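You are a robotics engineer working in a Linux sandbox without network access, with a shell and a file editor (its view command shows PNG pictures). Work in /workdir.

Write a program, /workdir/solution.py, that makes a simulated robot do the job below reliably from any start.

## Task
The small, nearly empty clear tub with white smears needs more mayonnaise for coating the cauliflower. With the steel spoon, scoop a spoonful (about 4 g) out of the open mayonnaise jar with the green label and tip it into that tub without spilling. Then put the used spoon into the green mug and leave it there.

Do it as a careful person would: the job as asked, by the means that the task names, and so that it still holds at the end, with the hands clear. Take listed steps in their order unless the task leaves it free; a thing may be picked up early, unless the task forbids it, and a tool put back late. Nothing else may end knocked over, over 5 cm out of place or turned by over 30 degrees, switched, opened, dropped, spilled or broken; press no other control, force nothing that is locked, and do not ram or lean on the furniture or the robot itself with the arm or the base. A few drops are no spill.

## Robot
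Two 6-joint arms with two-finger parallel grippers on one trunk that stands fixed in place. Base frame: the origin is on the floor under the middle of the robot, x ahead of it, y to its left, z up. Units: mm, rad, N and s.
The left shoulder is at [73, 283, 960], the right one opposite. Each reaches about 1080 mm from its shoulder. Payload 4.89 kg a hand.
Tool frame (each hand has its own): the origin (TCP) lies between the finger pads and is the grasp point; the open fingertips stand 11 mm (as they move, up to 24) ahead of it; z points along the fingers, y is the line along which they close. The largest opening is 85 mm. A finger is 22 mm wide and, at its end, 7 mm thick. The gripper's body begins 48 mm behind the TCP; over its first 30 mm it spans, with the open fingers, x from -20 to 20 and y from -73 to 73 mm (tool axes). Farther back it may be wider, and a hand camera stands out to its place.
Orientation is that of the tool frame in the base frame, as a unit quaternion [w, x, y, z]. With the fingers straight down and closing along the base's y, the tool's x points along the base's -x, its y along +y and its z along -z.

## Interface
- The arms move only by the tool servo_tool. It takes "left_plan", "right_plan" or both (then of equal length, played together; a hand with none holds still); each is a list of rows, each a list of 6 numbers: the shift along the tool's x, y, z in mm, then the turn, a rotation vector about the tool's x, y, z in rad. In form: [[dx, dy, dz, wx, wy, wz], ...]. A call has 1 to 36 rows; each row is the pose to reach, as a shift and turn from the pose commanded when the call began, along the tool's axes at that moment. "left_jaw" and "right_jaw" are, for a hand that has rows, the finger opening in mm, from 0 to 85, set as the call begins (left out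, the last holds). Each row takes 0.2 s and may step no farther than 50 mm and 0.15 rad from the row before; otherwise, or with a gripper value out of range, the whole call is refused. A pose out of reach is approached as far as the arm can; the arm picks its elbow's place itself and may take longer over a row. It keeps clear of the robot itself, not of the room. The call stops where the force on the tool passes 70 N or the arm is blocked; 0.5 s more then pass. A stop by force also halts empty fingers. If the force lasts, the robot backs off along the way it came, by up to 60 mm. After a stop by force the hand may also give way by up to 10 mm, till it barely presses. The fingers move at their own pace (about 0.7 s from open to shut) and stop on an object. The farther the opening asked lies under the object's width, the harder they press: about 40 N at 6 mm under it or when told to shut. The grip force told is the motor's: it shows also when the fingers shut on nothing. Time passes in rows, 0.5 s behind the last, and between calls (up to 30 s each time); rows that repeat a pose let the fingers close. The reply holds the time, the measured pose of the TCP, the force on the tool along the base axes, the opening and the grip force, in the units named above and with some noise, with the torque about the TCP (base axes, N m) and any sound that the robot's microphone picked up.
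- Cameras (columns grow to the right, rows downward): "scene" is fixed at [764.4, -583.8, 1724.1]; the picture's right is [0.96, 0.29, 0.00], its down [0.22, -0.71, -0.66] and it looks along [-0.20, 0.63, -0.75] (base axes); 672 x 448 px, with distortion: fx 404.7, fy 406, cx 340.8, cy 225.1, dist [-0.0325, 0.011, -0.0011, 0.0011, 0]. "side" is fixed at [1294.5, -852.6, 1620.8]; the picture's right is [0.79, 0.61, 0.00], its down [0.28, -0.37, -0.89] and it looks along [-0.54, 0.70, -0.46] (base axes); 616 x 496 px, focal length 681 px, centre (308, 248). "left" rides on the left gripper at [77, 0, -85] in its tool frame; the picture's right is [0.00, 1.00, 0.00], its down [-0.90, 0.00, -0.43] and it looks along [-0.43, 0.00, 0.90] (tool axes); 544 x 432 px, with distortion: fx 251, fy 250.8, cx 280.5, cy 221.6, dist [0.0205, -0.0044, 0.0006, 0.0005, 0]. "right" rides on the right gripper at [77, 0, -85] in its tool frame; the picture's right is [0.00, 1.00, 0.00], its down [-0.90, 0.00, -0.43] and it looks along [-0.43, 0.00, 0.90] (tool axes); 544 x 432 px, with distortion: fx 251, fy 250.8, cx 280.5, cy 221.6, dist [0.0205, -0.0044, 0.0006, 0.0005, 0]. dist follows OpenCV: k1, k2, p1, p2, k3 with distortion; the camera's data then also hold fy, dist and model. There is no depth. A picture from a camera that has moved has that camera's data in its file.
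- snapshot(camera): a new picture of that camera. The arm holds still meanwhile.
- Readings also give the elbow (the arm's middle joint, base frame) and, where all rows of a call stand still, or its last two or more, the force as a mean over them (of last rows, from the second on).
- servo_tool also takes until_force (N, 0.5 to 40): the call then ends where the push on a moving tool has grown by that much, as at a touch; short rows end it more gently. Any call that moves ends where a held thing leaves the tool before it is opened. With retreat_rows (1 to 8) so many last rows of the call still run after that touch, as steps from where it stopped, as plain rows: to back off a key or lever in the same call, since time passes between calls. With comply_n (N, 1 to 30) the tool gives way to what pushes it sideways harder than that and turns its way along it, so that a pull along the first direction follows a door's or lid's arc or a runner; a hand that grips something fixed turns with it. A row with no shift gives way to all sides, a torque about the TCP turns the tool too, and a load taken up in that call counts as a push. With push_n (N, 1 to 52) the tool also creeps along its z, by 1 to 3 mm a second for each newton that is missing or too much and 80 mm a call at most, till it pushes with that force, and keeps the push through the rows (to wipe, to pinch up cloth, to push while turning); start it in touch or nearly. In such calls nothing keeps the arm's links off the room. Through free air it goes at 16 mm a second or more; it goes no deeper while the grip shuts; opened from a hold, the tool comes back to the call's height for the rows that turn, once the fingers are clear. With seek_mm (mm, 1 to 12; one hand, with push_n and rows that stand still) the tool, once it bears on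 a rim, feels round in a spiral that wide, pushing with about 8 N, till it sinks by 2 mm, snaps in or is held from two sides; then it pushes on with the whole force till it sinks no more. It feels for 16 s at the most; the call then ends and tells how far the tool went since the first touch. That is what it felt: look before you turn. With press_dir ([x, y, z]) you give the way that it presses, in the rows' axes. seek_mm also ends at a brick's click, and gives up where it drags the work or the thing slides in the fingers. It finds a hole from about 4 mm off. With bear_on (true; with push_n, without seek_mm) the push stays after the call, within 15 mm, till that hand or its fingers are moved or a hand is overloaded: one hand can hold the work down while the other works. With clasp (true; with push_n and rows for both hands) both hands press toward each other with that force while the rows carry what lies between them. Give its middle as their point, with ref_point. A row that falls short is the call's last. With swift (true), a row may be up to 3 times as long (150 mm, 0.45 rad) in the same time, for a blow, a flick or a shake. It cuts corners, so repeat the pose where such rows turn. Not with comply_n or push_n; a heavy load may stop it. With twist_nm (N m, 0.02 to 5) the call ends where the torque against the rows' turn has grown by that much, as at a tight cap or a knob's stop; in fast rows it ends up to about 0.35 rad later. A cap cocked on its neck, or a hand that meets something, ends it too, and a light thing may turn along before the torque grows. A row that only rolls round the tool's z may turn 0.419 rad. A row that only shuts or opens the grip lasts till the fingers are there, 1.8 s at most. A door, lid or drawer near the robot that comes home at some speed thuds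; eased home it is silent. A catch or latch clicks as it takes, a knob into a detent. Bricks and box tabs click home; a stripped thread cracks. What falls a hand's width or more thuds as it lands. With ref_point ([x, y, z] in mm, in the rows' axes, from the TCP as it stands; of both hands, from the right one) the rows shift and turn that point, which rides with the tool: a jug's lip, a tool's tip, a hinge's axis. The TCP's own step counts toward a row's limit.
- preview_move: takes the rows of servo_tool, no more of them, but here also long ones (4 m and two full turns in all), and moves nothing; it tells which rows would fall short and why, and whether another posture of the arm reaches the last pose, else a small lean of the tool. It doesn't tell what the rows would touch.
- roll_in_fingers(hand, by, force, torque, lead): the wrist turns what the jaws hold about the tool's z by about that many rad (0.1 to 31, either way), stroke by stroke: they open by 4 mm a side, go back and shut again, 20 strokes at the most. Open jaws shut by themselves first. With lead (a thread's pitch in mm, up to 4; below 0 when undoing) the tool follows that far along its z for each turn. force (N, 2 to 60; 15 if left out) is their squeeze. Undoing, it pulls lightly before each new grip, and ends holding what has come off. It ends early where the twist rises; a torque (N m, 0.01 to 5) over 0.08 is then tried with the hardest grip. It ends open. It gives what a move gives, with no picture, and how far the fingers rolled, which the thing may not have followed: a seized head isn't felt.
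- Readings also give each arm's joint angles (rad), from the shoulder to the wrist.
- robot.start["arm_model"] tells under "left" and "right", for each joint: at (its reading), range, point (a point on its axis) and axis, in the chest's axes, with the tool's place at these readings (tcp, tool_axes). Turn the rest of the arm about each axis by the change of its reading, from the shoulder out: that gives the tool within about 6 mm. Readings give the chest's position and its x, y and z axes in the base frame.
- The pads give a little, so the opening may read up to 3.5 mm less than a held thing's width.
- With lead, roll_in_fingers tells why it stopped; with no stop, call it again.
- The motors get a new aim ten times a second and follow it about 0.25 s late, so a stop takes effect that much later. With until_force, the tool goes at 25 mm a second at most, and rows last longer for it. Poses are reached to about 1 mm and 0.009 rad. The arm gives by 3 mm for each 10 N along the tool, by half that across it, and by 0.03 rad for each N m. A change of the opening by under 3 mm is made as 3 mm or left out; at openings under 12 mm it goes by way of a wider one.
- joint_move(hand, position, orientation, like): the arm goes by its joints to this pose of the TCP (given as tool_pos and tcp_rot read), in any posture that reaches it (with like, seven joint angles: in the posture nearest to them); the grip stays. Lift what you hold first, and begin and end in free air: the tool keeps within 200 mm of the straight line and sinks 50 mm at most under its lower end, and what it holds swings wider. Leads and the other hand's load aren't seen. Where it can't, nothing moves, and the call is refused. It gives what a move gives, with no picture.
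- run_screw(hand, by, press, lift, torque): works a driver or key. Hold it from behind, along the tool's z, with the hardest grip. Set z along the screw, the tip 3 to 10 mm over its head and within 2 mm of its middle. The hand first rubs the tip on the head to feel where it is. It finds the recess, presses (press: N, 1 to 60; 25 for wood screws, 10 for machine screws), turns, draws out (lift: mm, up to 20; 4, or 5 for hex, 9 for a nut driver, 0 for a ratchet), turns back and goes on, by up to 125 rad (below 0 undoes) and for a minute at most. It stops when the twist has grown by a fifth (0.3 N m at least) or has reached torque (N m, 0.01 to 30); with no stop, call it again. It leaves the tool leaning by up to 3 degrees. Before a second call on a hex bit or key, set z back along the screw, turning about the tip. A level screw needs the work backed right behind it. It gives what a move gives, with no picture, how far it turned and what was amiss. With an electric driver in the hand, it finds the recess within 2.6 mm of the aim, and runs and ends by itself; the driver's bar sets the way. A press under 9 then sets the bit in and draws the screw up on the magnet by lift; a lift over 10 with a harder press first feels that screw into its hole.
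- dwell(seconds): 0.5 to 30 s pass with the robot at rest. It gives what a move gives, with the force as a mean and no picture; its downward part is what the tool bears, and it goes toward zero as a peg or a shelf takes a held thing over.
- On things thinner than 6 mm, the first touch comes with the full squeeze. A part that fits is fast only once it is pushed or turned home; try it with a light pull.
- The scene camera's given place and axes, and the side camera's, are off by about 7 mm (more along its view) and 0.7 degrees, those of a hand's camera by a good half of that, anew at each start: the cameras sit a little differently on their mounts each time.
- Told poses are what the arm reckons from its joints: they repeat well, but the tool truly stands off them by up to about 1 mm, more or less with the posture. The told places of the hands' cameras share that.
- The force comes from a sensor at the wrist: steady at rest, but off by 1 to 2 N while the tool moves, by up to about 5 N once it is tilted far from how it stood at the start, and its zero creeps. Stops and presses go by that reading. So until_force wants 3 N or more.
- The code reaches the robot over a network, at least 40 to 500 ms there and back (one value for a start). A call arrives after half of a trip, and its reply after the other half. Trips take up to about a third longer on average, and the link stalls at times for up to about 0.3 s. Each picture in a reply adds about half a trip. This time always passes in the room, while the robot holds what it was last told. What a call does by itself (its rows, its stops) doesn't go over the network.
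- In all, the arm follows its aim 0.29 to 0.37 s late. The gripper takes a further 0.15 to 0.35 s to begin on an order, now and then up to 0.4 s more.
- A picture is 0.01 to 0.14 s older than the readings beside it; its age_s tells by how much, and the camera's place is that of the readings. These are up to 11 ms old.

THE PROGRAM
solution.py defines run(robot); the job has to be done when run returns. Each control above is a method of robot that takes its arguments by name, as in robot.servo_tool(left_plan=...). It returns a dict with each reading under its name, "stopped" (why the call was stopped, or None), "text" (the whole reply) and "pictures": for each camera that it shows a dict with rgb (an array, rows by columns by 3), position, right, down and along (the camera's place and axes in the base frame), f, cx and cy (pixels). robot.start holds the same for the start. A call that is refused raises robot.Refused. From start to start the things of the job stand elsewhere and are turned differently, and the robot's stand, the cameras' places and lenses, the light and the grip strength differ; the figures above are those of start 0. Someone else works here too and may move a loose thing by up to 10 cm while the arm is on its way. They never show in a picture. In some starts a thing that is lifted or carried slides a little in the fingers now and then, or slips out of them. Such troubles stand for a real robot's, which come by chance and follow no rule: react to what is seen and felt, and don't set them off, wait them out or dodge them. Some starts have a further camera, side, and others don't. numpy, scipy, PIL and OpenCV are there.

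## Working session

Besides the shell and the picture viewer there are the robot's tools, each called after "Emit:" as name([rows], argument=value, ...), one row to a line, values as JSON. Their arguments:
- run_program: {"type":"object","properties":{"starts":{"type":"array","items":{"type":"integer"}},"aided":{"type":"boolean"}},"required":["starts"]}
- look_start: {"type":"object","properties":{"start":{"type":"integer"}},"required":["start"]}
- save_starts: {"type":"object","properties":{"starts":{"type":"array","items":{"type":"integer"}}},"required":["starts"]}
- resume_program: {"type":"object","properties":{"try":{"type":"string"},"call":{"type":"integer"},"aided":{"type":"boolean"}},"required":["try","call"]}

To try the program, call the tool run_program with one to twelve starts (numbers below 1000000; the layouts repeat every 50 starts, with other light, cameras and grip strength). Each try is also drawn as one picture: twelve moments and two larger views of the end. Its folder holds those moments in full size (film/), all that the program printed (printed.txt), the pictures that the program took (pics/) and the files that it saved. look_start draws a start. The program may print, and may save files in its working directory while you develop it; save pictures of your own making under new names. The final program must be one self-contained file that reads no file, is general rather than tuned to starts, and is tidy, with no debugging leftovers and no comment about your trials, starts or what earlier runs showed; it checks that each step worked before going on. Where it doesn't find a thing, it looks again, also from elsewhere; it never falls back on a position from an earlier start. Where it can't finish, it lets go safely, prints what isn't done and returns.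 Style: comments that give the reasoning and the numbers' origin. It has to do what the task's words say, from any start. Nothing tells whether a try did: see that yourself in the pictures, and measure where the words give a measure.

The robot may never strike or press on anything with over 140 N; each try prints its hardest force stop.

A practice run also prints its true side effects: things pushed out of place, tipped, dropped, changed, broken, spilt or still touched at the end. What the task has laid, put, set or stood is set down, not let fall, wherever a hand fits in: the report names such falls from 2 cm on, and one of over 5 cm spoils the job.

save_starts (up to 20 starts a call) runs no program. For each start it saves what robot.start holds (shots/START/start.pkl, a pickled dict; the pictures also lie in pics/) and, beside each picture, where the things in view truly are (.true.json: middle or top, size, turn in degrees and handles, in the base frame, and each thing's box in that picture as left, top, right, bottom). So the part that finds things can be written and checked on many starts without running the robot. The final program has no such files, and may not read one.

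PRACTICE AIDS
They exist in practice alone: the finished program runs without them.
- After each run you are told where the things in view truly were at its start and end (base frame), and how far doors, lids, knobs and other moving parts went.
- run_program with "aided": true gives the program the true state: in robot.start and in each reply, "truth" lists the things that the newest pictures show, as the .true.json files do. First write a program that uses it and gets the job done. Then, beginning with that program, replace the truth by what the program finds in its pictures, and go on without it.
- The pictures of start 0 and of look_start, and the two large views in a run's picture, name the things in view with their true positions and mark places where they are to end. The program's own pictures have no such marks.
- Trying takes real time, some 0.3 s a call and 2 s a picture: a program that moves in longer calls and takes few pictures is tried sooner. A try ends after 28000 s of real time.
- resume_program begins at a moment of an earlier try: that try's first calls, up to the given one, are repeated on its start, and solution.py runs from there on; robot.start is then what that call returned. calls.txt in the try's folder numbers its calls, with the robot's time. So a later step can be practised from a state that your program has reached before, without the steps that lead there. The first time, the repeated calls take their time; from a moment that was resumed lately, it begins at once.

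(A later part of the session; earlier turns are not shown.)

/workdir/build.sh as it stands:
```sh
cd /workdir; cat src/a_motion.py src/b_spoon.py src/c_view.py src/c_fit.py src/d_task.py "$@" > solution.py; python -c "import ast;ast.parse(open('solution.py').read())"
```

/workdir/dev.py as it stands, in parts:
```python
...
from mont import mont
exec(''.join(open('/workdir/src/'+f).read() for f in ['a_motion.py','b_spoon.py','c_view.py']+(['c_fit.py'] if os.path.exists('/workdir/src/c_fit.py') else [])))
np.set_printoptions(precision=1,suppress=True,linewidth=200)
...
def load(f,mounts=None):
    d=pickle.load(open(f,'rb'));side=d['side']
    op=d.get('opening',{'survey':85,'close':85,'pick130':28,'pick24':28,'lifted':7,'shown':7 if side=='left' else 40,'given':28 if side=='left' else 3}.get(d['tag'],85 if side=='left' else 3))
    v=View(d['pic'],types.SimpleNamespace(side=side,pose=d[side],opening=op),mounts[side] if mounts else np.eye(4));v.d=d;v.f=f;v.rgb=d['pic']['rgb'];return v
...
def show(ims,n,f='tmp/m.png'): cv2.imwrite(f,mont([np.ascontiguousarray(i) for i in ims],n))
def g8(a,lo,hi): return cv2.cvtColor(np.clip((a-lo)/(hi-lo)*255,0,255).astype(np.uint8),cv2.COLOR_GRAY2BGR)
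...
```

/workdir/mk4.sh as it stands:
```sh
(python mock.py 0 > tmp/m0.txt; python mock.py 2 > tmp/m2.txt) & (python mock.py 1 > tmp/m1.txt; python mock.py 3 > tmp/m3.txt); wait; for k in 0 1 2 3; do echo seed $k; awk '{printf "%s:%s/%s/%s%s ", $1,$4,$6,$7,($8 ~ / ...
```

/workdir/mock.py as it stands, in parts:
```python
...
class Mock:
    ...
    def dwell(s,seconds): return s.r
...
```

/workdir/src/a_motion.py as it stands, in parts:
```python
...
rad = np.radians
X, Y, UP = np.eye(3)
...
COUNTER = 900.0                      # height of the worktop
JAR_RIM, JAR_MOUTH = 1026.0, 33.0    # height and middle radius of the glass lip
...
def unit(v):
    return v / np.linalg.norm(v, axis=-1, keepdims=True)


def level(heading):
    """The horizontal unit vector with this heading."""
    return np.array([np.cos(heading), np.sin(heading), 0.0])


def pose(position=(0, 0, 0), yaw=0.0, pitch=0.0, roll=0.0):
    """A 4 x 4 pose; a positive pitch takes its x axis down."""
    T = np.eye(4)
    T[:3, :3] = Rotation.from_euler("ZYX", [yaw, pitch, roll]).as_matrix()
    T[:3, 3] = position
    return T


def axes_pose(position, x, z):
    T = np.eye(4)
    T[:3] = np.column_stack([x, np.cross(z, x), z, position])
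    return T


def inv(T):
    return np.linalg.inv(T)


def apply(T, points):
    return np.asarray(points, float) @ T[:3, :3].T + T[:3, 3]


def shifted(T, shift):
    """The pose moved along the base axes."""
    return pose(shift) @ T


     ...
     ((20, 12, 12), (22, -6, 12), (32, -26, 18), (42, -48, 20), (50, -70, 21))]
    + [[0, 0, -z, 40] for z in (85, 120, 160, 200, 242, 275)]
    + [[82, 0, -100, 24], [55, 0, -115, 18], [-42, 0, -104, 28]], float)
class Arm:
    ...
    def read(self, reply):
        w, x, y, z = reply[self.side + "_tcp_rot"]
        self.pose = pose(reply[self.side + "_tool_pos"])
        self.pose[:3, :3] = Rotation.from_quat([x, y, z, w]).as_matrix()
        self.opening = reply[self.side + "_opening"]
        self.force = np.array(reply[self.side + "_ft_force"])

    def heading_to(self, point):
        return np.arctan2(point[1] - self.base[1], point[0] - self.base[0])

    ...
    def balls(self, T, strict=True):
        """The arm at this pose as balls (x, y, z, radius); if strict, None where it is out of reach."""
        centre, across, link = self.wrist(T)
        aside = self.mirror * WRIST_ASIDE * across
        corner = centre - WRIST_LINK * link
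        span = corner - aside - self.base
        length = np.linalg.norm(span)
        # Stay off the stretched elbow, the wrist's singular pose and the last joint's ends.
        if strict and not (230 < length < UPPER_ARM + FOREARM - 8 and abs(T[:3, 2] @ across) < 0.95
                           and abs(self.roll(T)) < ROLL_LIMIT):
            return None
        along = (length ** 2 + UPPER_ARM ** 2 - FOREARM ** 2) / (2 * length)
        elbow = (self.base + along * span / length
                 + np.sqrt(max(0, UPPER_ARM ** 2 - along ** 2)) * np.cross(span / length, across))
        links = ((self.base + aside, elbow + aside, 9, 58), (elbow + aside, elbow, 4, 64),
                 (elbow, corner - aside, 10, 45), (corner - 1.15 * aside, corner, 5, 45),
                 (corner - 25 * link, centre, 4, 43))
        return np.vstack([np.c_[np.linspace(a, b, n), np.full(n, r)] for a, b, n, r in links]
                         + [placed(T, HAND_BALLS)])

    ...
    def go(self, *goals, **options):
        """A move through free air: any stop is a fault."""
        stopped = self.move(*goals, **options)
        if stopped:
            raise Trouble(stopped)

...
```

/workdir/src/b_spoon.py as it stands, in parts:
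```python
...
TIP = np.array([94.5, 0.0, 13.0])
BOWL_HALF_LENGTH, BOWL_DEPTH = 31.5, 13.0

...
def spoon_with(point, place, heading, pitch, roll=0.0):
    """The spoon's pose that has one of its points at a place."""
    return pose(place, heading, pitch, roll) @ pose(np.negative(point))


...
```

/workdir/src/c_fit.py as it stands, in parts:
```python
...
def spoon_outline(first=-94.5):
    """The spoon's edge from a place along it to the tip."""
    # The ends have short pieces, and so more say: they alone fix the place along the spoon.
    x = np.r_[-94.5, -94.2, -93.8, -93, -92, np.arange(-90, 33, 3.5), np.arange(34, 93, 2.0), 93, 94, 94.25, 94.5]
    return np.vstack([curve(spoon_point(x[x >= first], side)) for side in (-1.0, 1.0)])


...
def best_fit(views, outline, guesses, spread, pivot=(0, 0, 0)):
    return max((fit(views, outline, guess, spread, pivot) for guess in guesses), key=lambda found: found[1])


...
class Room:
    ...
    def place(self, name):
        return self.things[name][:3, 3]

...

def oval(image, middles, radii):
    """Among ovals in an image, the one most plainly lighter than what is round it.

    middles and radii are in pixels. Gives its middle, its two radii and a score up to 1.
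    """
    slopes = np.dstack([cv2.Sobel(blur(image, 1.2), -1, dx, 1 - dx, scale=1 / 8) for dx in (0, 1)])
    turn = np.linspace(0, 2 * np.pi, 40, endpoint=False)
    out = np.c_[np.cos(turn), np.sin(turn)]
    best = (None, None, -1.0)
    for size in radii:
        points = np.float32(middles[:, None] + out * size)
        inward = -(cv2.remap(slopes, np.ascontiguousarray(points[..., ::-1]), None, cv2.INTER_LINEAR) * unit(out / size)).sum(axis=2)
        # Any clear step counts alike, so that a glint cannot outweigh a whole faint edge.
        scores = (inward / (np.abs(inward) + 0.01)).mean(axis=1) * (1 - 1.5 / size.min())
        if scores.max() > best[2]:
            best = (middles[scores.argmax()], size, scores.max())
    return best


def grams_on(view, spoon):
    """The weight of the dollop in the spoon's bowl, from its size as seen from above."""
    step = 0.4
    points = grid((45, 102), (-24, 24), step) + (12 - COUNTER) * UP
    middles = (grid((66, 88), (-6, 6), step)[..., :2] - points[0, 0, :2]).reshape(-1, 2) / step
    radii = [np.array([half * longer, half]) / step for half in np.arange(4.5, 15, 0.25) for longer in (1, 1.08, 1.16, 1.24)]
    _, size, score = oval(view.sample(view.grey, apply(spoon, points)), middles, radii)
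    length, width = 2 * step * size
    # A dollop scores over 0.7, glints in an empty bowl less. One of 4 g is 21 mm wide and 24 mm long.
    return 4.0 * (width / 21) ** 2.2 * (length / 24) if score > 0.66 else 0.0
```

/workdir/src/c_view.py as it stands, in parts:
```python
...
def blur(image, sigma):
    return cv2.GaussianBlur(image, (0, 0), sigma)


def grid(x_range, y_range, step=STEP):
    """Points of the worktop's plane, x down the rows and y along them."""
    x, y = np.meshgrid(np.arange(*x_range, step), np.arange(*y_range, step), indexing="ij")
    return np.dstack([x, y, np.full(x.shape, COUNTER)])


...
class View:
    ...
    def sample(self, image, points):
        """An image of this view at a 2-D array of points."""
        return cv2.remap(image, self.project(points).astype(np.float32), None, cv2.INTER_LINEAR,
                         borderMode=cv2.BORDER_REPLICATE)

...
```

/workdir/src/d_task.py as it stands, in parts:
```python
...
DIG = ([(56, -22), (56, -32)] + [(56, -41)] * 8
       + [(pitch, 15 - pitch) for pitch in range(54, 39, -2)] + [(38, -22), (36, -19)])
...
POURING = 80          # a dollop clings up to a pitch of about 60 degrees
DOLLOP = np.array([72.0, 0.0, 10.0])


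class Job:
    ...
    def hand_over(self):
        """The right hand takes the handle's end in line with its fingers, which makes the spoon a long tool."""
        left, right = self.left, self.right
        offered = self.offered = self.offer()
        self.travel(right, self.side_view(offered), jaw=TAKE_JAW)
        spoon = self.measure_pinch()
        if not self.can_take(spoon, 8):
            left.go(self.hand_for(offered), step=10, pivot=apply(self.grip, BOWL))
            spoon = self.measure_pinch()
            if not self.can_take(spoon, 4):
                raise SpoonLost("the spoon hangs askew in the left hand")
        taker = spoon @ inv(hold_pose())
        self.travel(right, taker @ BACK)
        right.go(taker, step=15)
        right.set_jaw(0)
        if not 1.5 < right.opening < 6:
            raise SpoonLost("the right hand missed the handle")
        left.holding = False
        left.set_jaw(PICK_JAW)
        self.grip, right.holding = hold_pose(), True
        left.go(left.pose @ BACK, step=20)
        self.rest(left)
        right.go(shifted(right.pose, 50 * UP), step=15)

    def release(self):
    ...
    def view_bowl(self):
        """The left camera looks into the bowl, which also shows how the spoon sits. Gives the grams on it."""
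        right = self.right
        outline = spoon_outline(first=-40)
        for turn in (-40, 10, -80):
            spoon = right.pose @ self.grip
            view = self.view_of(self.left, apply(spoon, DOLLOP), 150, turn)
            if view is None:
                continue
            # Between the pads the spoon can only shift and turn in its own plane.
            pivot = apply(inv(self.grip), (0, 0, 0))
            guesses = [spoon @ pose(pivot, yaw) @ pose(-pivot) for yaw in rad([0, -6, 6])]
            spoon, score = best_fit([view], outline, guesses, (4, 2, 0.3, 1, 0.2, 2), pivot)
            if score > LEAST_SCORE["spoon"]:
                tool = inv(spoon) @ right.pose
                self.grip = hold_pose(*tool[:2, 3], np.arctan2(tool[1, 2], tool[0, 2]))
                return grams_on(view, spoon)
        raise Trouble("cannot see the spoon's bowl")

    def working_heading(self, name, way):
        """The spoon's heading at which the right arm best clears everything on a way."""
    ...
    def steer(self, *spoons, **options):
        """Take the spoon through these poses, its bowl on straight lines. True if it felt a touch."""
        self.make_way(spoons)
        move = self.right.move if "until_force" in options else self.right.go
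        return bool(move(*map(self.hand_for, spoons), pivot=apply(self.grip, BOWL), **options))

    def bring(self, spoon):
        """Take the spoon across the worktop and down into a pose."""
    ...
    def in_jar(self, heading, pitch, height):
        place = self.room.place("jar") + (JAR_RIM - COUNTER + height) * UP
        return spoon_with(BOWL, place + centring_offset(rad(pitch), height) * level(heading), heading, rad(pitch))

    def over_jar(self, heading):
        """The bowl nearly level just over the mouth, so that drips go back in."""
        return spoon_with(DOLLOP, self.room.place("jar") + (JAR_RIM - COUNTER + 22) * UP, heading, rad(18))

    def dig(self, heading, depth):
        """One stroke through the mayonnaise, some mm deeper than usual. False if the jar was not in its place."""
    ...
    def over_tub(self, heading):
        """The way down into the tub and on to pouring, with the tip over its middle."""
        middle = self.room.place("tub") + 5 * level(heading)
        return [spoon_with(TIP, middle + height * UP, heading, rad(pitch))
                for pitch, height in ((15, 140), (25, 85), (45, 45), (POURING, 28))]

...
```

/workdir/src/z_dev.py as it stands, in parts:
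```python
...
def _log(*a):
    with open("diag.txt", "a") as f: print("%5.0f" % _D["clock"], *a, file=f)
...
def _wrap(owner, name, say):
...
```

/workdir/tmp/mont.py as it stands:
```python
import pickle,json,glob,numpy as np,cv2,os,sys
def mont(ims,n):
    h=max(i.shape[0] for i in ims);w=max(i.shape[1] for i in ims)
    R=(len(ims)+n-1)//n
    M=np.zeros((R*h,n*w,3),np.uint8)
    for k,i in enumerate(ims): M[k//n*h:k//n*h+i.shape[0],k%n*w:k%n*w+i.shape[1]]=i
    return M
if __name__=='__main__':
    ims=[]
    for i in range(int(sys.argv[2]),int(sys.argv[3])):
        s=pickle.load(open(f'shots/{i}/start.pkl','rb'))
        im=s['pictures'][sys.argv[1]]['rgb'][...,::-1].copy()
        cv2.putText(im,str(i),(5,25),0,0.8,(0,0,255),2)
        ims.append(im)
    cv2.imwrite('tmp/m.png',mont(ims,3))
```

View /workdir/tmp/m.png

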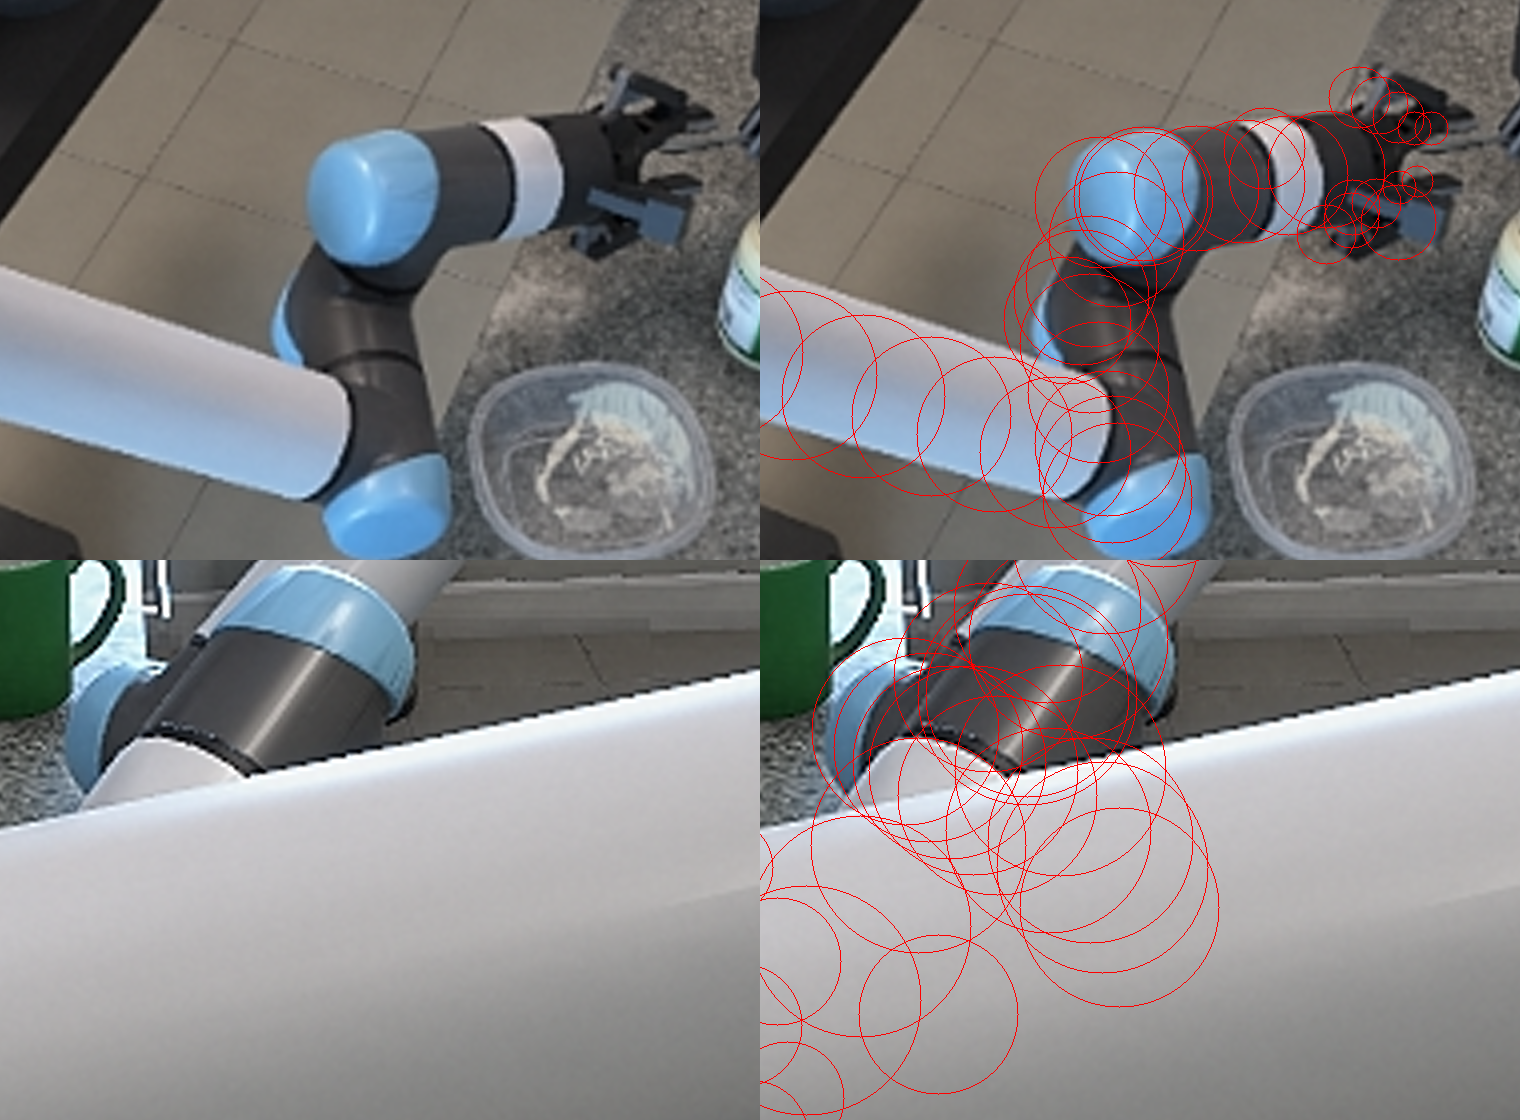

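```bash
cd /workdir; python - <<'EOF'
s=open('src/a_motion.py').read()
old=s[s.index("        links = (("):s.index("        return np.vstack([np.c_[np.linspace(a, b, n)")]
new='''        # The radii are some 25 mm over the housings' own, for their corners and caps.
        links = ((self.base + aside, elbow + aside, 8, 75), (elbow + aside, elbow, 3, 80), (elbow, corner - aside, 9, 72),
                 (corner - aside, corner, 5, 62), (corner - 10 * link, centre, 4, 58))
'''
s=s.replace(old,new)
s=s.replace("[[0, 0, -z, 40] for z in (85, 120, 160, 200, 242, 275)]","[[0, 0, -z, r] for z, r in ((85, 40), (120, 42), (160, 46), (200, 52), (260, 56))]")
open('src/a_motion.py','w').write(s)
EOF
bash mk4.sh
```

```text
seed 0
0:2.3/26/48 1:1.7/26/5 2:1.7/27/32 3:1.7/35/18 4:1.8/25/28 5:1.7/31/23 6:2.1/26/21 7:1.9/36/8 8:1.7/40/17 9:1.6/26/9 10:2.0/25/37 11:1.5/34/11 12:1.7/44/11 13:1.6/34/11 14:1.6/26/12 15:1.6/29/13 16:1.7/31/31 17:1.7/26/30 18:1.9/34/37 19:1.7/32/4 20:1.9/45/42 21:1.6/50/-/4 22:1.5/44/3 23:1.6/36/12 24:1.9/35/50 25:1.5/45/3 26:1.6/31/10 27:1.9/34/45 28:1.9/40/22 29:1.7/34/34 30:1.6/27/3 31:1.6/25/4 32:1.8/27/40 33:1.9/25/43 34:1.7/31/34 35:1.6/26/19 36:1.7/34/42 37:2.0/4/30 38:1.6/35/14 39:1.5/35/12 
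37 184s cpu 2.0 gap 4 30  [('right', array([ 639.,  447., 1063.]), ['hand_over', 'go'])] 
seed 1
0:2.4/26/47 1:2.4/26/36 2:2.0/27/-/- 3:2.1/35/47 4:2.0/25/36 5:1.8/31/34 6:2.2/26/38 7:1.9/36/5 8:1.9/40/49 9:1.6/26/2 10:1.8/25/6 11:1.7/34/33 12:1.8/44/37 13:1.8/34/40 14:1.8/55/42 15:1.7/29/41 16:1.6/31/27 17:1.5/55/3 18:2.1/34/44 19:1.9/25/11 20:1.8/45/39 21:1.6/42/33 22:1.6/40/7 23:1.7/36/20 24:1.6/35/10 25:1.8/45/42 26:2.0/31/46 27:1.9/25/34 28:1.9/25/15 29:1.6/34/20 30:1.9/27/43 31:1.9/25/34 32:1.8/27/27 33:1.7/25/3 34:1.8/31/45 35:1.6/27/27 36:1.7/34/31 37:2.0/4/18 38:1.6/35/10 39:1.6/35/4 
37 180s cpu 2.0 gap 4 18  [('right', array([ 639.,  447., 1063.]), ['hand_over', 'go'])] 
seed 2
0:2.1/26/2/34 1:2.1/18/2/5 2:1.7/27/2/- 3:1.6/25/2/26 4:1.7/14/2/41 5:1.6/26/2/43 6:1.8/20/2/50 7:1.6/25/2/16 8:1.4/18/2/32 9:1.3/26/2/3 10:1.5/25/2/6 11:1.4/29/2/22 12:1.5/21/2/18 13:1.3/34/2/3 14:1.4/26/2/4 15:1.3/29/2/2 16:1.6/19/2/20 17:1.4/27/2/17 18:1.8/25/2/23 19:1.7/15/2/23 20:2.0/31/2/- 21:1.4/37/2/- 22:1.4/30/2/11 23:1.6/19/2/44 24:1.4/18/2/17 25:1.4/25/2/3 26:1.6/21/2/23 27:1.6/14/2/32 28:1.4/27/2/24 29:1.3/34/2/2 30:1.5/19/2/2 31:1.7/25/2/39 32:1.6/22/2/21 33:1.7/25/2/34 34:1.4/38/2/26 35:1.4/26/2/12 36:1.3/34/2/12 37:1.7/4/2/24 38:1.3/30/2/2 39:1.5/32/2/31 
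37 215s cpu 1.7 gap 4 2 24  [('right', array([ 639.,  447., 1063.]), ['hand_over', 'go'])] 
seed 3
0:2.2/43/2/25 1:1.8/54/2/25 2:1.4/27/2/32 3:1.7/35/2/46 4:1.5/25/2/5 5:1.3/31/2/7 6:1.6/26/2/22 7:1.4/36/2/3 8:1.5/40/2/43 9:1.4/26/2/- 10:1.4/25/2/10 11:1.3/34/2/8 12:1.4/44/2/7 13:1.3/34/2/5 14:1.4/26/2/33 15:1.3/29/2/4 16:1.4/31/2/15 17:1.4/25/2/25 18:1.5/34/2/15 19:1.4/32/2/3 20:1.3/45/2/3 21:1.4/50/2/- 22:1.5/44/2/34 23:1.6/36/2/44 24:1.6/35/2/43 25:1.5/45/2/47 26:1.6/31/2/41 27:1.4/34/2/3 28:1.7/40/2/46 29:1.5/34/2/30 30:1.5/27/2/33 31:1.7/25/2/33 32:1.4/27/2/6 33:1.5/25/2/7 34:1.4/31/2/4 35:1.5/27/2/48 36:1.5/34/2/45 37:1.8/4/2/41 38:1.5/35/2/34 39:1.4/35/2/12 
37 218s cpu 1.8 gap 4 2 41  [('right', array([ 639.,  447., 1063.]), ['hand_over', 'go'])] 
```

```bash
cd /workdir; python - <<'EOF'
s=open('src/c_fit.py').read()
a=s.index('def grams_on')
s=s[:a]+'''def grams_on(view, spoon):
    """The weight of the dollop in the spoon's bowl, from its size in a plane that faces the camera."""
    step, middle = 0.4, apply(spoon, DOLLOP)
    normal = unit(view.pose[:3, 3] - middle)
    facing = axes_pose(middle, unit(np.cross(np.cross(normal, spoon[:3, 0]), normal)), normal)
    points = grid((-30, 30), (-26, 26), step) - COUNTER * UP
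    middles = (grid((-8, 8), (-6, 6), step)[..., :2] - points[0, 0, :2]).reshape(-1, 2) / step
    radii = [np.array([half * longer, half]) / step for half in np.arange(7, 15, 0.25) for longer in (1, 1.06, 1.12, 1.18)]
    _, size, score = oval(view.sample(view.grey, apply(facing, points)), middles, radii)
    length, width = 2 * step * size
    # A dollop scores over 0.7, glints in an empty bowl less. One of 4 g is 21 mm wide and 24 mm long.
    return 4.0 * (width / 21) ** 2.2 * (length / 24) if score > 0.6 else 0.0
'''
open('src/c_fit.py','w').write(s)
s=open('src/d_task.py').read()
s=s.replace("DOLLOP = np.array([72.0, 0.0, 10.0])\n","")
s=s.replace("apply(spoon, DOLLOP), 150, turn)","apply(spoon, DOLLOP - 6 * X), 150, turn)")
s=s.replace("return spoon_with(DOLLOP, self.room.place(\"jar\") + (JAR_RIM - COUNTER + 22) * UP, heading, rad(18))","return spoon_with(DOLLOP, self.room.place(\"jar\") + (JAR_RIM - COUNTER + 22) * UP + 6 * level(heading), heading, rad(18))")
s=s.replace("        right.go(shifted(right.pose, 50 * UP), step=15)\n","        right.go(shifted(right.pose @ pose((0, 0, -30)), 30 * UP), step=15)\n")
open('src/d_task.py','w').write(s)
s=open('src/b_spoon.py').read()
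s=s.replace("BOWL_HALF_LENGTH, BOWL_DEPTH =","DOLLOP = np.array([79.0, 0.0, 12.0])    # a scooped dollop lies toward the tip\nBOWL_HALF_LENGTH, BOWL_DEPTH =")
open('src/b_spoon.py','w').write(s)
EOF
cat > t13.py <<'EOF'
from dev import *
import dev
ims=[];ov=dev.oval;last=[0]
def o2(im,m,r):
    x=ov(im,m,r);last[0]=(x,im);return x
dev.oval=o2
for f in sys.argv[1:]:
    d=pickle.load(open(f,'rb'));v=load(f,d['mounts'])
    spoon=d['right']@d['grip'];pivot=apply(inv(d['grip']),(0,0,0))
    spoon,sc=best_fit([v],spoon_outline(-40),[spoon@pose(pivot,y)@pose(-pivot) for y in rad([0,-6,6])],(4,2,.3,1,.2,2),pivot)
    g=grams_on(v,spoon);(c,r,s),im=last[0]
    im=cv2.resize(g8(im,im.min(),im.max()),None,fx=1.2,fy=1.2)
    cv2.ellipse(im,(tuple(1.2*c[::-1]),tuple(2.4*r[::-1]),0),(0,0,255),1)
    nm=f.split('/')[1][:3]+f.split('/')[1][9:]+f.split('/')[2][:3]+f.split('/')[2][4]
    cv2.putText(im,nm,(2,12),0,.45,(0,255,255),1);cv2.putText(im,'%.1f %.1f %.2f %.1f'%(*r*.8,s,g),(2,175),0,.42,(0,255,255),1);ims.append(im)
show(ims,min(len(ims),10))
EOF
python t13.py runs/02[34]_start*/v*viewbowl*
```

```text
(no output)
```

View /workdir/tmp/m.png

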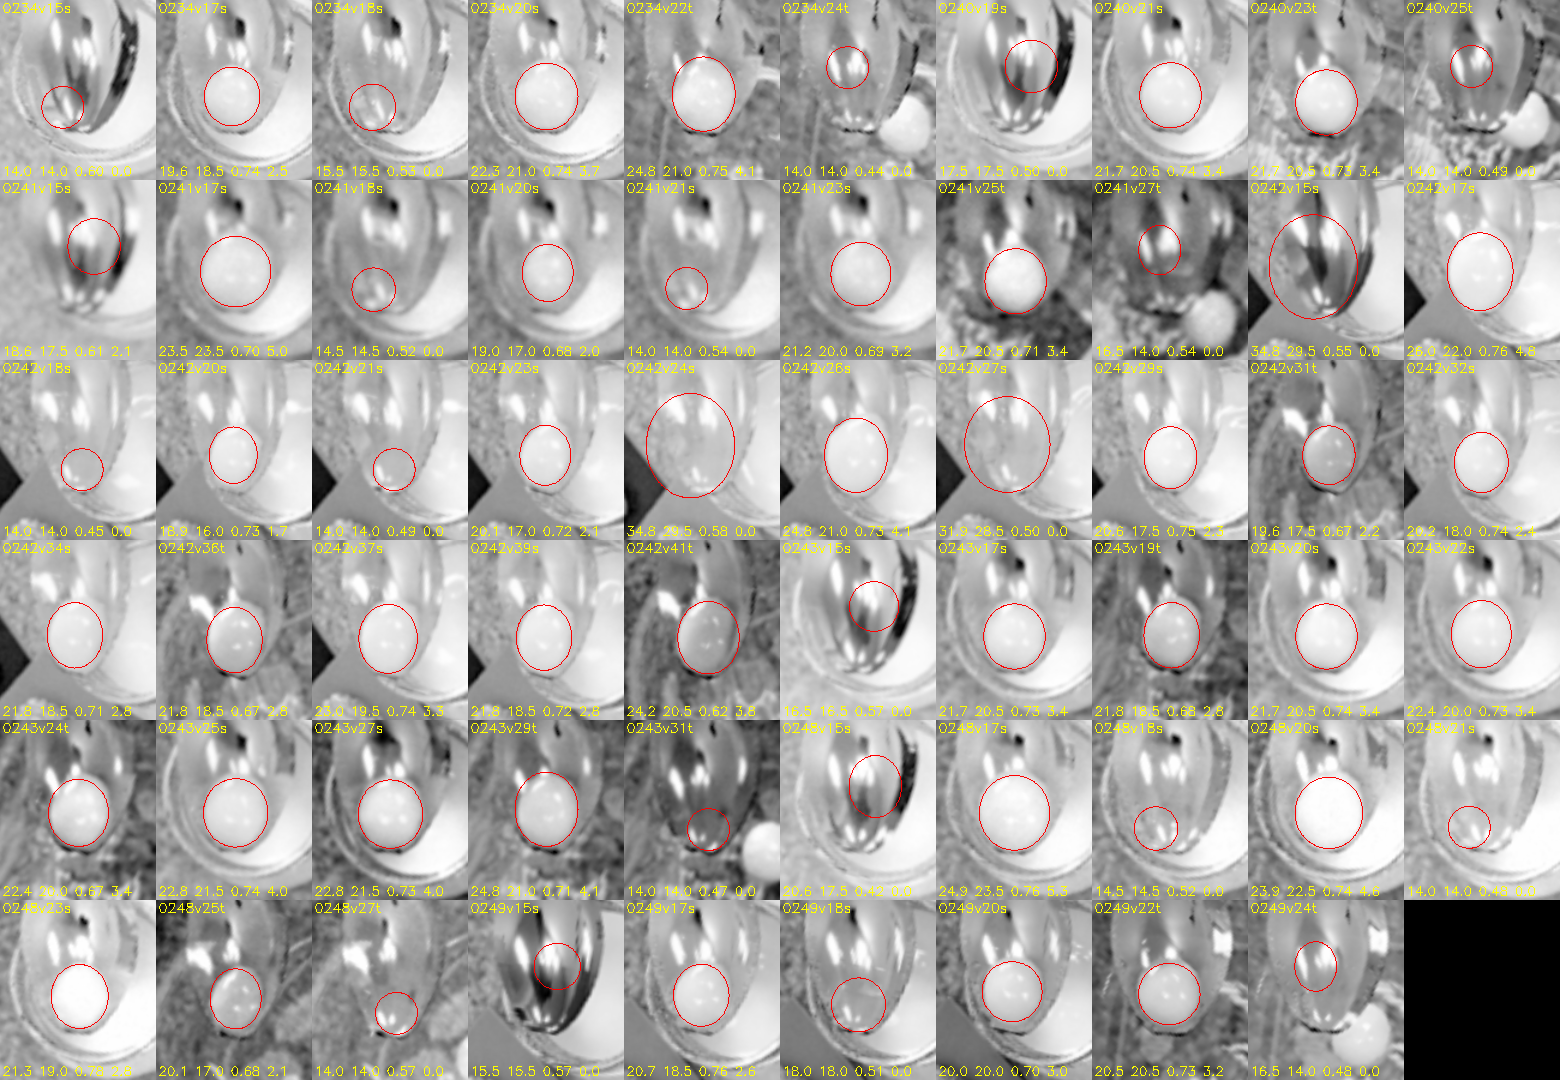

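```bash
cd /workdir; cat > t16.py <<'EOF'
from dev import *
from scipy.linalg import sqrtm
C='tmp/bowls.pk'
cache=pickle.load(open(C,'rb')) if os.path.exists(C) else {}
fs=sorted(glob.glob('runs/02[34]_start*/v*viewbowl*'))
V={}
for f in fs:
    d=pickle.load(open(f,'rb'));v=V[f]=load(f,d['mounts'])
    if f not in cache:
        spoon=d['right']@d['grip'];pivot=apply(inv(d['grip']),(0,0,0))
        cache[f]=best_fit([v],spoon_outline(-40),[spoon@pose(pivot,y)@pose(-pivot) for y in rad([0,-6,6])],(4,2,.3,1,.2,2),pivot)[0]
pickle.dump(cache,open(C,'wb'))
def meas(v,spoon,shape,lo=8,hi=13):
    step, middle = 0.4, apply(spoon, DOLLOP)
    normal = unit((v.pose[:3, 3] - middle)@spoon[:3,:3]/shape)
    facing=spoon@pose(DOLLOP)@np.diag(np.r_[shape,1])@axes_pose((0,0,0),unit(np.cross(Y,normal)),normal)
    points = grid((-30, 30), (-26, 26), step) - COUNTER * UP
    middles = (grid((-6, 6), (-5, 5), step)[..., :2] - points[0, 0, :2]).reshape(-1, 2) / step
    c,size,score=oval(v.sample(v.grey, apply(facing, points)), middles, [np.array([h,h])/step for h in np.arange(lo,hi,.2)])
    return size[0]*2*step,score,c*step+points[0,0,:2]
full=[f for f in fs if meas(V[f],cache[f],np.array([1.05,1,.8]))[1]>0.62]
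print(len(full),len(fs))
for a in (1.0,1.06,1.12):
    print(a,[(k,round(float(np.mean([meas(V[f],cache[f],np.array([a,1,k]))[1] for f in full])),3)) for k in (.4,.55,.7,.85,1)])
for f in fs:
    v=V[f];s=cache[f];n=unit((v.pose[:3, 3] - apply(s,DOLLOP))@s[:3,:3])
    print(f[5:8],f[14:21],np.degrees(np.arcsin(n[:2])).round(),*['%.1f %.2f %s'%meas(v,s,np.array([1.06,1,k])) for k in (.55,.7)],'*' if f in full else '')
EOF
python t16.py
```

```text
35 59
1.0 [(0.4, 0.697), (0.55, 0.697), (0.7, 0.697), (0.85, 0.7), (1, 0.702)]
1.06 [(0.4, 0.71), (0.55, 0.71), (0.7, 0.711), (0.85, 0.712), (1, 0.712)]
1.12 [(0.4, 0.714), (0.55, 0.716), (0.7, 0.717), (0.85, 0.718), (1, 0.719)]
023 4/v15_s [-15.  14.] 16.0 0.41 [ 4.8 -5. ] 16.0 0.40 [ 4.8 -5. ] 
023 4/v17_s [-15.  15.] 19.2 0.74 [ 2.  -0.6] 18.8 0.75 [ 2.  -0.6] *
023 4/v18_s [-15.  15.] 20.4 0.37 [ 2.4 -5. ] 20.4 0.39 [ 2.4 -5. ] 
023 4/v20_s [-14.  15.] 21.2 0.73 [ 2.  -0.2] 21.2 0.73 [ 2.  -0.2] *
023 4/v22_t [-22.  16.] 21.2 0.70 [3.6 0.6] 20.8 0.70 [3.2 0.6] *
023 4/v24_t [-22.  15.] 25.2 0.36 [ 0.8 -0.6] 24.8 0.36 [ 0.8 -0.6] 
024 0/v19_s [-16.  14.] 18.0 0.29 [1.6 1.8] 18.0 0.29 [1.6 1.8] 
024 0/v21_s [-16.  13.] 21.2 0.75 [1.6 0.2] 20.8 0.74 [1.6 0.2] *
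024 0/v23_t [-21.  14.] 21.2 0.73 [4.  0.2] 21.2 0.74 [4.  0.2] *
024 0/v25_t [-22.  13.] 16.0 0.42 [5.2 1. ] 16.0 0.42 [5.2 1. ] 
024 1/v15_s [-19.  14.] 16.0 0.40 [-6.   4.6] 16.0 0.39 [-6.   4.6] 
024 1/v17_s [-16.  15.] 23.2 0.69 [0.8 0.2] 23.2 0.70 [0.8 0.2] *
024 1/v18_s [-15.  15.] 16.0 0.38 [ 5.6 -5. ] 16.0 0.40 [ 5.6 -5. ] 
024 1/v20_s [-17.  15.] 18.0 0.68 [0.8 0.2] 18.0 0.68 [0.8 0.6] *
024 1/v21_s [-16.  15.] 16.0 0.48 [ 5.6 -5. ] 16.0 0.48 [ 5.6 -5. ] 
024 1/v23_s [-16.  15.] 20.8 0.69 [1.2 0.6] 20.4 0.69 [1.2 0.6] *
024 1/v25_t [-17.  13.] 21.2 0.71 [3.6 0.6] 20.8 0.71 [3.6 0.2] *
024 1/v27_t [-19.  13.] 16.0 0.45 [5.2 1. ] 16.0 0.46 [5.2 1. ] 
024 2/v15_s [-15.  35.] 24.4 0.36 [-4.  -0.2] 23.2 0.35 [-3.6 -0.2] 
024 2/v17_s [-13.  35.] 24.8 0.74 [ 0.8 -1.4] 24.4 0.74 [ 0.4 -1. ] *
024 2/v18_s [-14.  35.] 16.0 0.40 [5.2 1. ] 25.6 0.37 [ 0.  -1.4] 
024 2/v20_s [-14.  34.] 18.0 0.70 [ 2. -1.] 17.6 0.70 [ 1.6 -0.6] *
024 2/v21_s [-14.  35.] 16.0 0.43 [4.8 1. ] 16.0 0.42 [4.8 1.4] 
024 2/v23_s [-13.  35.] 18.8 0.70 [ 2.4 -1. ] 18.4 0.70 [ 2.  -0.6] *
024 2/v24_s [-16.  38.] 16.0 0.42 [4.8 3. ] 24.0 0.39 [1.2 0.6] 
024 2/v26_s [-12.  35.] 23.6 0.71 [ 2. -1.] 23.2 0.72 [ 1.6 -0.6] *
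024 2/v27_s [-16.  36.] 16.0 0.49 [4.8 2.6] 16.0 0.46 [4.4 2.6] 
024 2/v29_s [-13.  35.] 20.0 0.74 [ 2.4 -0.2] 20.0 0.74 [ 2.4 -0.2] *
024 2/v31_t [-18.  35.] 18.4 0.63 [2.4 0.2] 18.4 0.63 [2.  0.6] *
024 2/v32_s [-12.  35.] 19.6 0.74 [ 4. -1.] 19.2 0.74 [ 4.  -0.6] *
024 2/v34_s [-15.  35.] 21.6 0.69 [ 2.  -1.4] 20.8 0.69 [ 1.6 -1.4] *
024 2/v36_t [-17.  33.] 21.2 0.63 [ 3.6 -0.2] 20.4 0.64 [ 3.2 -0.2] *
024 2/v37_s [-15.  33.] 22.0 0.72 [ 2.8 -1. ] 21.6 0.71 [ 2.8 -0.6] *
024 2/v39_s [-14.  34.] 20.8 0.68 [ 2.8 -1. ] 20.4 0.68 [ 2.4 -0.6] *
024 2/v41_t [-18.  35.] 19.6 0.58 [ 3.6 -0.6] 19.2 0.58 [ 3.6 -0.2] 
024 3/v15_s [-16.  16.] 21.6 0.33 [-4.4  1.8] 21.2 0.33 [-4.4  1.8] 
024 3/v17_s [-15.  15.] 20.8 0.73 [ 2.  -0.2] 20.8 0.73 [ 2.  -0.2] *
024 3/v19_t [-18.  25.] 20.8 0.65 [2.  0.6] 20.8 0.65 [2.  0.6] *
024 3/v20_s [-15.  15.] 20.8 0.74 [ 2.  -0.2] 20.8 0.74 [ 2.  -0.2] *
024 3/v22_s [-15.  14.] 21.2 0.73 [ 1.2 -0.6] 21.2 0.73 [ 1.2 -0.2] *
024 3/v24_t [-18.  24.] 22.0 0.65 [ 1.2 -0.2] 22.0 0.66 [0.8 1. ] *
024 3/v25_s [-16.  13.] 21.6 0.74 [0.8 0.2] 21.6 0.74 [0.8 0.2] *
024 3/v27_s [-16.  15.] 22.0 0.73 [ 1.6 -0.2] 21.6 0.73 [ 1.2 -0.2] *
024 3/v29_t [-19.  24.] 22.0 0.65 [-1.2  0.2] 22.0 0.66 [-1.2  0.2] *
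024 3/v31_t [-19.  24.] 24.0 0.38 [0.8 0.2] 23.6 0.37 [0.8 0.2] 
024 8/v15_s [-15.  14.] 17.6 0.27 [3.2 1.4] 17.2 0.26 [3.2 1.8] 
024 8/v17_s [-16.  14.] 23.6 0.75 [ 1.2 -0.6] 23.6 0.75 [ 1.2 -0.6] *
024 8/v18_s [-16.  14.] 16.0 0.44 [ 5.6 -5. ] 16.0 0.43 [ 4.8 -5. ] 
024 8/v20_s [-16.  13.] 22.8 0.73 [0.8 0.6] 22.8 0.74 [0.8 0.6] *
024 8/v21_s [-15.  14.] 16.0 0.41 [ 4.8 -5. ] 16.0 0.40 [ 4.4 -5. ] 
024 8/v23_s [-15.  14.] 20.0 0.77 [2.  0.6] 20.0 0.77 [2.  0.6] *
024 8/v25_t [-14.  34.] 20.0 0.69 [4.4 0.6] 19.6 0.68 [4.4 0.6] *
024 8/v27_t [-15.  34.] 17.6 0.47 [5.2 2.6] 17.2 0.47 [5.2 3. ] 
024 9/v15_s [-16.  25.] 16.0 0.43 [-6.   4.2] 23.6 0.42 [-1.6  0.6] 
024 9/v17_s [-15.  23.] 19.6 0.74 [ 2.  -0.6] 19.6 0.75 [ 1.6 -0.2] *
024 9/v18_s [-15.  24.] 18.0 0.47 [4.8 0.2] 17.6 0.48 [4.8 0.2] 
024 9/v20_s [-16.  24.] 19.6 0.71 [ 1.2 -1.4] 19.2 0.71 [ 1.2 -1.4] *
024 9/v22_t [-18.  11.] 20.0 0.72 [ 1.6 -1. ] 20.4 0.72 [ 1.6 -0.6] *
024 9/v24_t [-18.  11.] 24.4 0.40 [ 0.8 -1.4] 24.0 0.39 [ 0.8 -1.4] 
```

```bash
cd /workdir; python - <<'EOF'
s=open('src/c_fit.py').read()
a=s.index('def oval(')
s=s[:a]+'''def light_disc(image, middles, radii):
    """Among discs in an image, the one most plainly lighter than what is round it: its radius, and a score up to 1."""
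    slopes = np.dstack([cv2.Sobel(blur(image, 1.2), -1, dx, 1 - dx, scale=1 / 8) for dx in (1, 0)])
    turn = np.linspace(0, 2 * np.pi, 40, endpoint=False)
    out = np.c_[np.cos(turn), np.sin(turn)]

    def score(radius):
        inward = -(cv2.remap(slopes, np.float32(middles[:, None] + out * radius), None, cv2.INTER_LINEAR) * out).sum(axis=2)
        # Any clear step counts alike, so that a glint cannot outweigh a whole faint edge.
        return (inward / (np.abs(inward) + 0.01)).mean(axis=1).max()
    return max(((radius, score(radius)) for radius in radii), key=lambda found: found[1])


def grams_on(view, spoon):
    """The weight of the dollop in the spoon's bowl, from its outline; 0 for none or a very small one."""
    step = 0.4
    # The dollop is a flattened ball. In axes stretched like it, it is round from every side.
    stretched = spoon @ pose(DOLLOP) @ np.diag([1.1, 1, 0.6, 1])
    toward = unit(apply(inv(stretched), view.pose[:3, 3]))
    facing = stretched @ axes_pose((0, 0, 0), unit(np.cross(Y, toward)), toward)
    points = grid((-24, 24), (-24, 24), step) - COUNTER * UP
    middles = (grid((-4, 4), (-2.8, 3), step)[..., 1::-1].reshape(-1, 2) + 24) / step
    radius, score = light_disc(view.sample(view.grey, apply(facing, points)), middles, np.arange(8, 13.5, 0.1) / step)
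    # A dollop scores over 0.6, the glints in an empty bowl under 0.5. One of 4 g is 21 mm wide.
    return 4.0 * (2 * radius * step / 21.0) ** 3 if score > 0.55 else 0.0
'''
open('src/c_fit.py','w').write(s)
s=open('src/b_spoon.py').read()
s=s.replace("DOLLOP = np.array([79.0, 0.0, 12.0])","DOLLOP = np.array([80.5, 0.0, 12.0])")
open('src/b_spoon.py','w').write(s)
s=open('src/d_task.py').read()
s=s.replace("DOLLOP - 6 * X","DOLLOP - 8 * X").replace("+ 6 * level(heading), heading, rad(18))","+ 8 * level(heading), heading, rad(18))")
open('src/d_task.py','w').write(s)
s=open('src/z_dev.py').read()
import re
s=re.sub(r'_wrap\(globals\(\), "oval".*\n','_wrap(globals(), "light_disc", lambda r, *a: _log("   disc %.1f %.2f" % (r[0] * 0.8, r[1])))\n',s)
open('src/z_dev.py','w').write(s)
EOF
cat > t16.py <<'EOF'
from dev import *
import dev
cache=pickle.load(open('tmp/bowls.pk','rb'))
ld=dev.light_disc;L=[]
def l2(*a):
    r=ld(*a);L.append((round(r[1],2),round(r[0]*.8,1)));return r
dev.light_disc=l2
for f in cache:
    d=pickle.load(open(f,'rb'));grams_on(load(f,d['mounts']),cache[f])
print([(float(a),float(b)) for a,b in sorted(L)])
EOF
python t16.py
cat > tmp/cal.py <<'EOF'

def _serve(self):
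    total = 0
    for depth in (0, -1, 2, 2, 4, 5):
        h = self.working_heading("jar", lambda h: [self.over_jar(h), self.in_jar(h, *DIG[2]), self.in_jar(h, *DIG[-1])])
        self.bring(self.over_jar(h)); self.view_bowl(); self.dig(h, depth); total += self.view_bowl()
        spot = self.room.place("mug") - 170 * Y
        way = [shifted(S, spot - self.room.place("tub")) for S in self.over_tub(self.right.heading_to(spot))]
        self.bring(way[0]); self.steer(*way[1:], step=15); self.robot.dwell(seconds=3); self.steer(*way[2::-1], step=20)
        self.loaded = False
    print("total", total); self.served = True
Job.serve = _serve
EOF
bash build.sh src/z_dev.py tmp/cal.py
```

```text
[(0.28, 21.8), (0.3, 17.2), (0.31, 16.6), (0.34, 26.8), (0.35, 26.8), (0.36, 17.8), (0.36, 26.8), (0.37, 26.2), (0.37, 26.4), (0.38, 24.6), (0.39, 21.2), (0.41, 26.8), (0.42, 23.6), (0.43, 24.2), (0.43, 26.8), (0.44, 16.0), (0.44, 26.8), (0.47, 16.0), (0.48, 16.0), (0.48, 24.2), (0.5, 17.0), (0.5, 26.4), (0.51, 16.0), (0.63, 19.4), (0.68, 18.0), (0.69, 20.2), (0.7, 20.4), (0.7, 21.4), (0.71, 22.4), (0.73, 17.6), (0.73, 22.6), (0.74, 19.4), (0.74, 20.2), (0.74, 20.6), (0.75, 18.0), (0.75, 19.0), (0.75, 20.4), (0.75, 20.6), (0.75, 21.2), (0.76, 17.6), (0.76, 19.4), (0.76, 23.2), (0.77, 20.2), (0.78, 20.2), (0.78, 20.8), (0.78, 21.0), (0.78, 21.0), (0.78, 21.4), (0.78, 21.8), (0.78, 22.6), (0.79, 19.0), (0.79, 19.6), (0.79, 20.8), (0.79, 21.2), (0.79, 23.0), (0.79, 24.2), (0.8, 18.8), (0.8, 19.2), (0.83, 19.6)]
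```

Emit:
run_program(starts=[4,5,6], aided=true)

```text
start 4: the program ran to its end; ended at 199 s after 83 calls; force stops 0; side effects: none; picture: runs/027_start4/film.png
truly, at the start (base frame, mm): spoon middle [665.0, 420.0, 909.0], turned -114.0 degrees; vegan mayonnaise jar middle [618.0, 187.0, 963.0], turned 152.0 degrees; mayonnaise tub middle [662.0, -32.0, 920.0], turned -149.0 degrees; mug middle [702.0, -283.0, 947.0], turned -73.0 degrees
truly, at the end (base frame, mm): spoon middle [664.0, -274.0, 988.0], turned 13.0 degrees; vegan mayonnaise jar middle [618.0, 187.0, 963.0], turned 152.0 degrees; mayonnaise tub middle [662.0, -32.0, 920.0], turned -149.0 degrees; mug middle [702.0, -283.0, 947.0], turned -73.0 degrees
truly, parts that move: kitchen scale tare button slides from 0 (shut) to 2 (open) mm: -0 at the start, -0 to -0 on the way, -0 at the end; top left drawer unit drawer slides from 0 (shut) to 475 (open) mm: 0 at the start, 0 to 0 on the way, 0 at the end; cooker oven dial turns from 0 (shut) to 260 (open) degrees: 0 at the start, 0 to 0 on the way, 0 at the end
Taking the spoon again: the spoon is not where it was.
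g5.4 Stopped: no clear way for the right arm.
Not done: no mayonnaise has gone into the tub.

start 5: the program ran to its end; ended at 192 s after 71 calls; force stops 0; side effects: none; picture: runs/027_start5/film.png
truly, at the start (base frame, mm): spoon middle [723.0, 278.0, 909.0], turned -180.0 degrees; vegan mayonnaise jar middle [716.0, 49.0, 963.0], turned -54.0 degrees; mayonnaise tub middle [639.0, -162.0, 920.0], turned -174.0 degrees; mug middle [638.0, -404.0, 947.0], turned -39.0 degrees
truly, at the end (base frame, mm): spoon middle [591.0, -394.0, 988.0], turned 2.0 degrees; vegan mayonnaise jar middle [716.0, 49.0, 963.0], turned -54.0 degrees; mayonnaise tub middle [639.0, -162.0, 920.0], turned -174.0 degrees; mug middle [638.0, -404.0, 947.0], turned -39.0 degrees
truly, parts that move: kitchen scale tare button slides from 0 (shut) to 2 (open) mm: -0 at the start, -0 to -0 on the way, -0 at the end; top left drawer unit drawer slides from 0 (shut) to 475 (open) mm: 0 at the start, 0 to 0 on the way, 0 at the end; second left drawer unit drawer slides from 0 (shut) to 475 (open) mm: 0 at the start, 0 to 0 on the way, 0 at the end
g3.1 Stopped: no clear way for the right arm.
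Not done: no mayonnaise has gone into the tub.

start 6: the program ran to its end; ended at 449 s after 169 calls; force stops 0; side effects: spilled 24 ml or g; something was spilt; picture: runs/027_start6/film.png
truly, at the start (base frame, mm): spoon middle [712.0, 533.0, 909.0], turned 165.0 degrees; vegan mayonnaise jar middle [669.0, 114.0, 963.0], turned 0.0 degrees; mayonnaise tub middle [737.0, -27.0, 920.0], turned 84.0 degrees; mug middle [750.0, -209.0, 947.0], turned 144.0 degrees
truly, at the end (base frame, mm): spoon middle [732.0, -228.0, 987.0], turned 17.0 degrees; vegan mayonnaise jar middle [669.0, 114.0, 963.0], turned 0.0 degrees; mayonnaise tub middle [737.0, -27.0, 920.0], turned 84.0 degrees; mug middle [750.0, -209.0, 947.0], turned 144.0 degrees
truly, parts that move: kitchen scale tare button slides from 0 (shut) to 2 (open) mm: -0 at the start, -0 to -0 on the way, -0 at the end; top left drawer unit drawer slides from 0 (shut) to 475 (open) mm: 0 at the start, 0 to 0 on the way, 0 at the end; cooker oven dial turns from 0 (shut) to 260 (open) degrees: 0 at the start, 0 to 0 on the way, 0 at the end; second left drawer unit drawer slides from 0 (shut) to 475 (open) mm: 0 at the start, 0 to 0 on the way, 0 at the end; third left drawer unit drawer slides from 0 (shut) to 475 (open) mm: 0 at the start, 0 to 0 on the way, 0 at the end
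g3.4 g5.3 g2.6 g3.8 g5.0 g4.2 total 24.206153115214274
```

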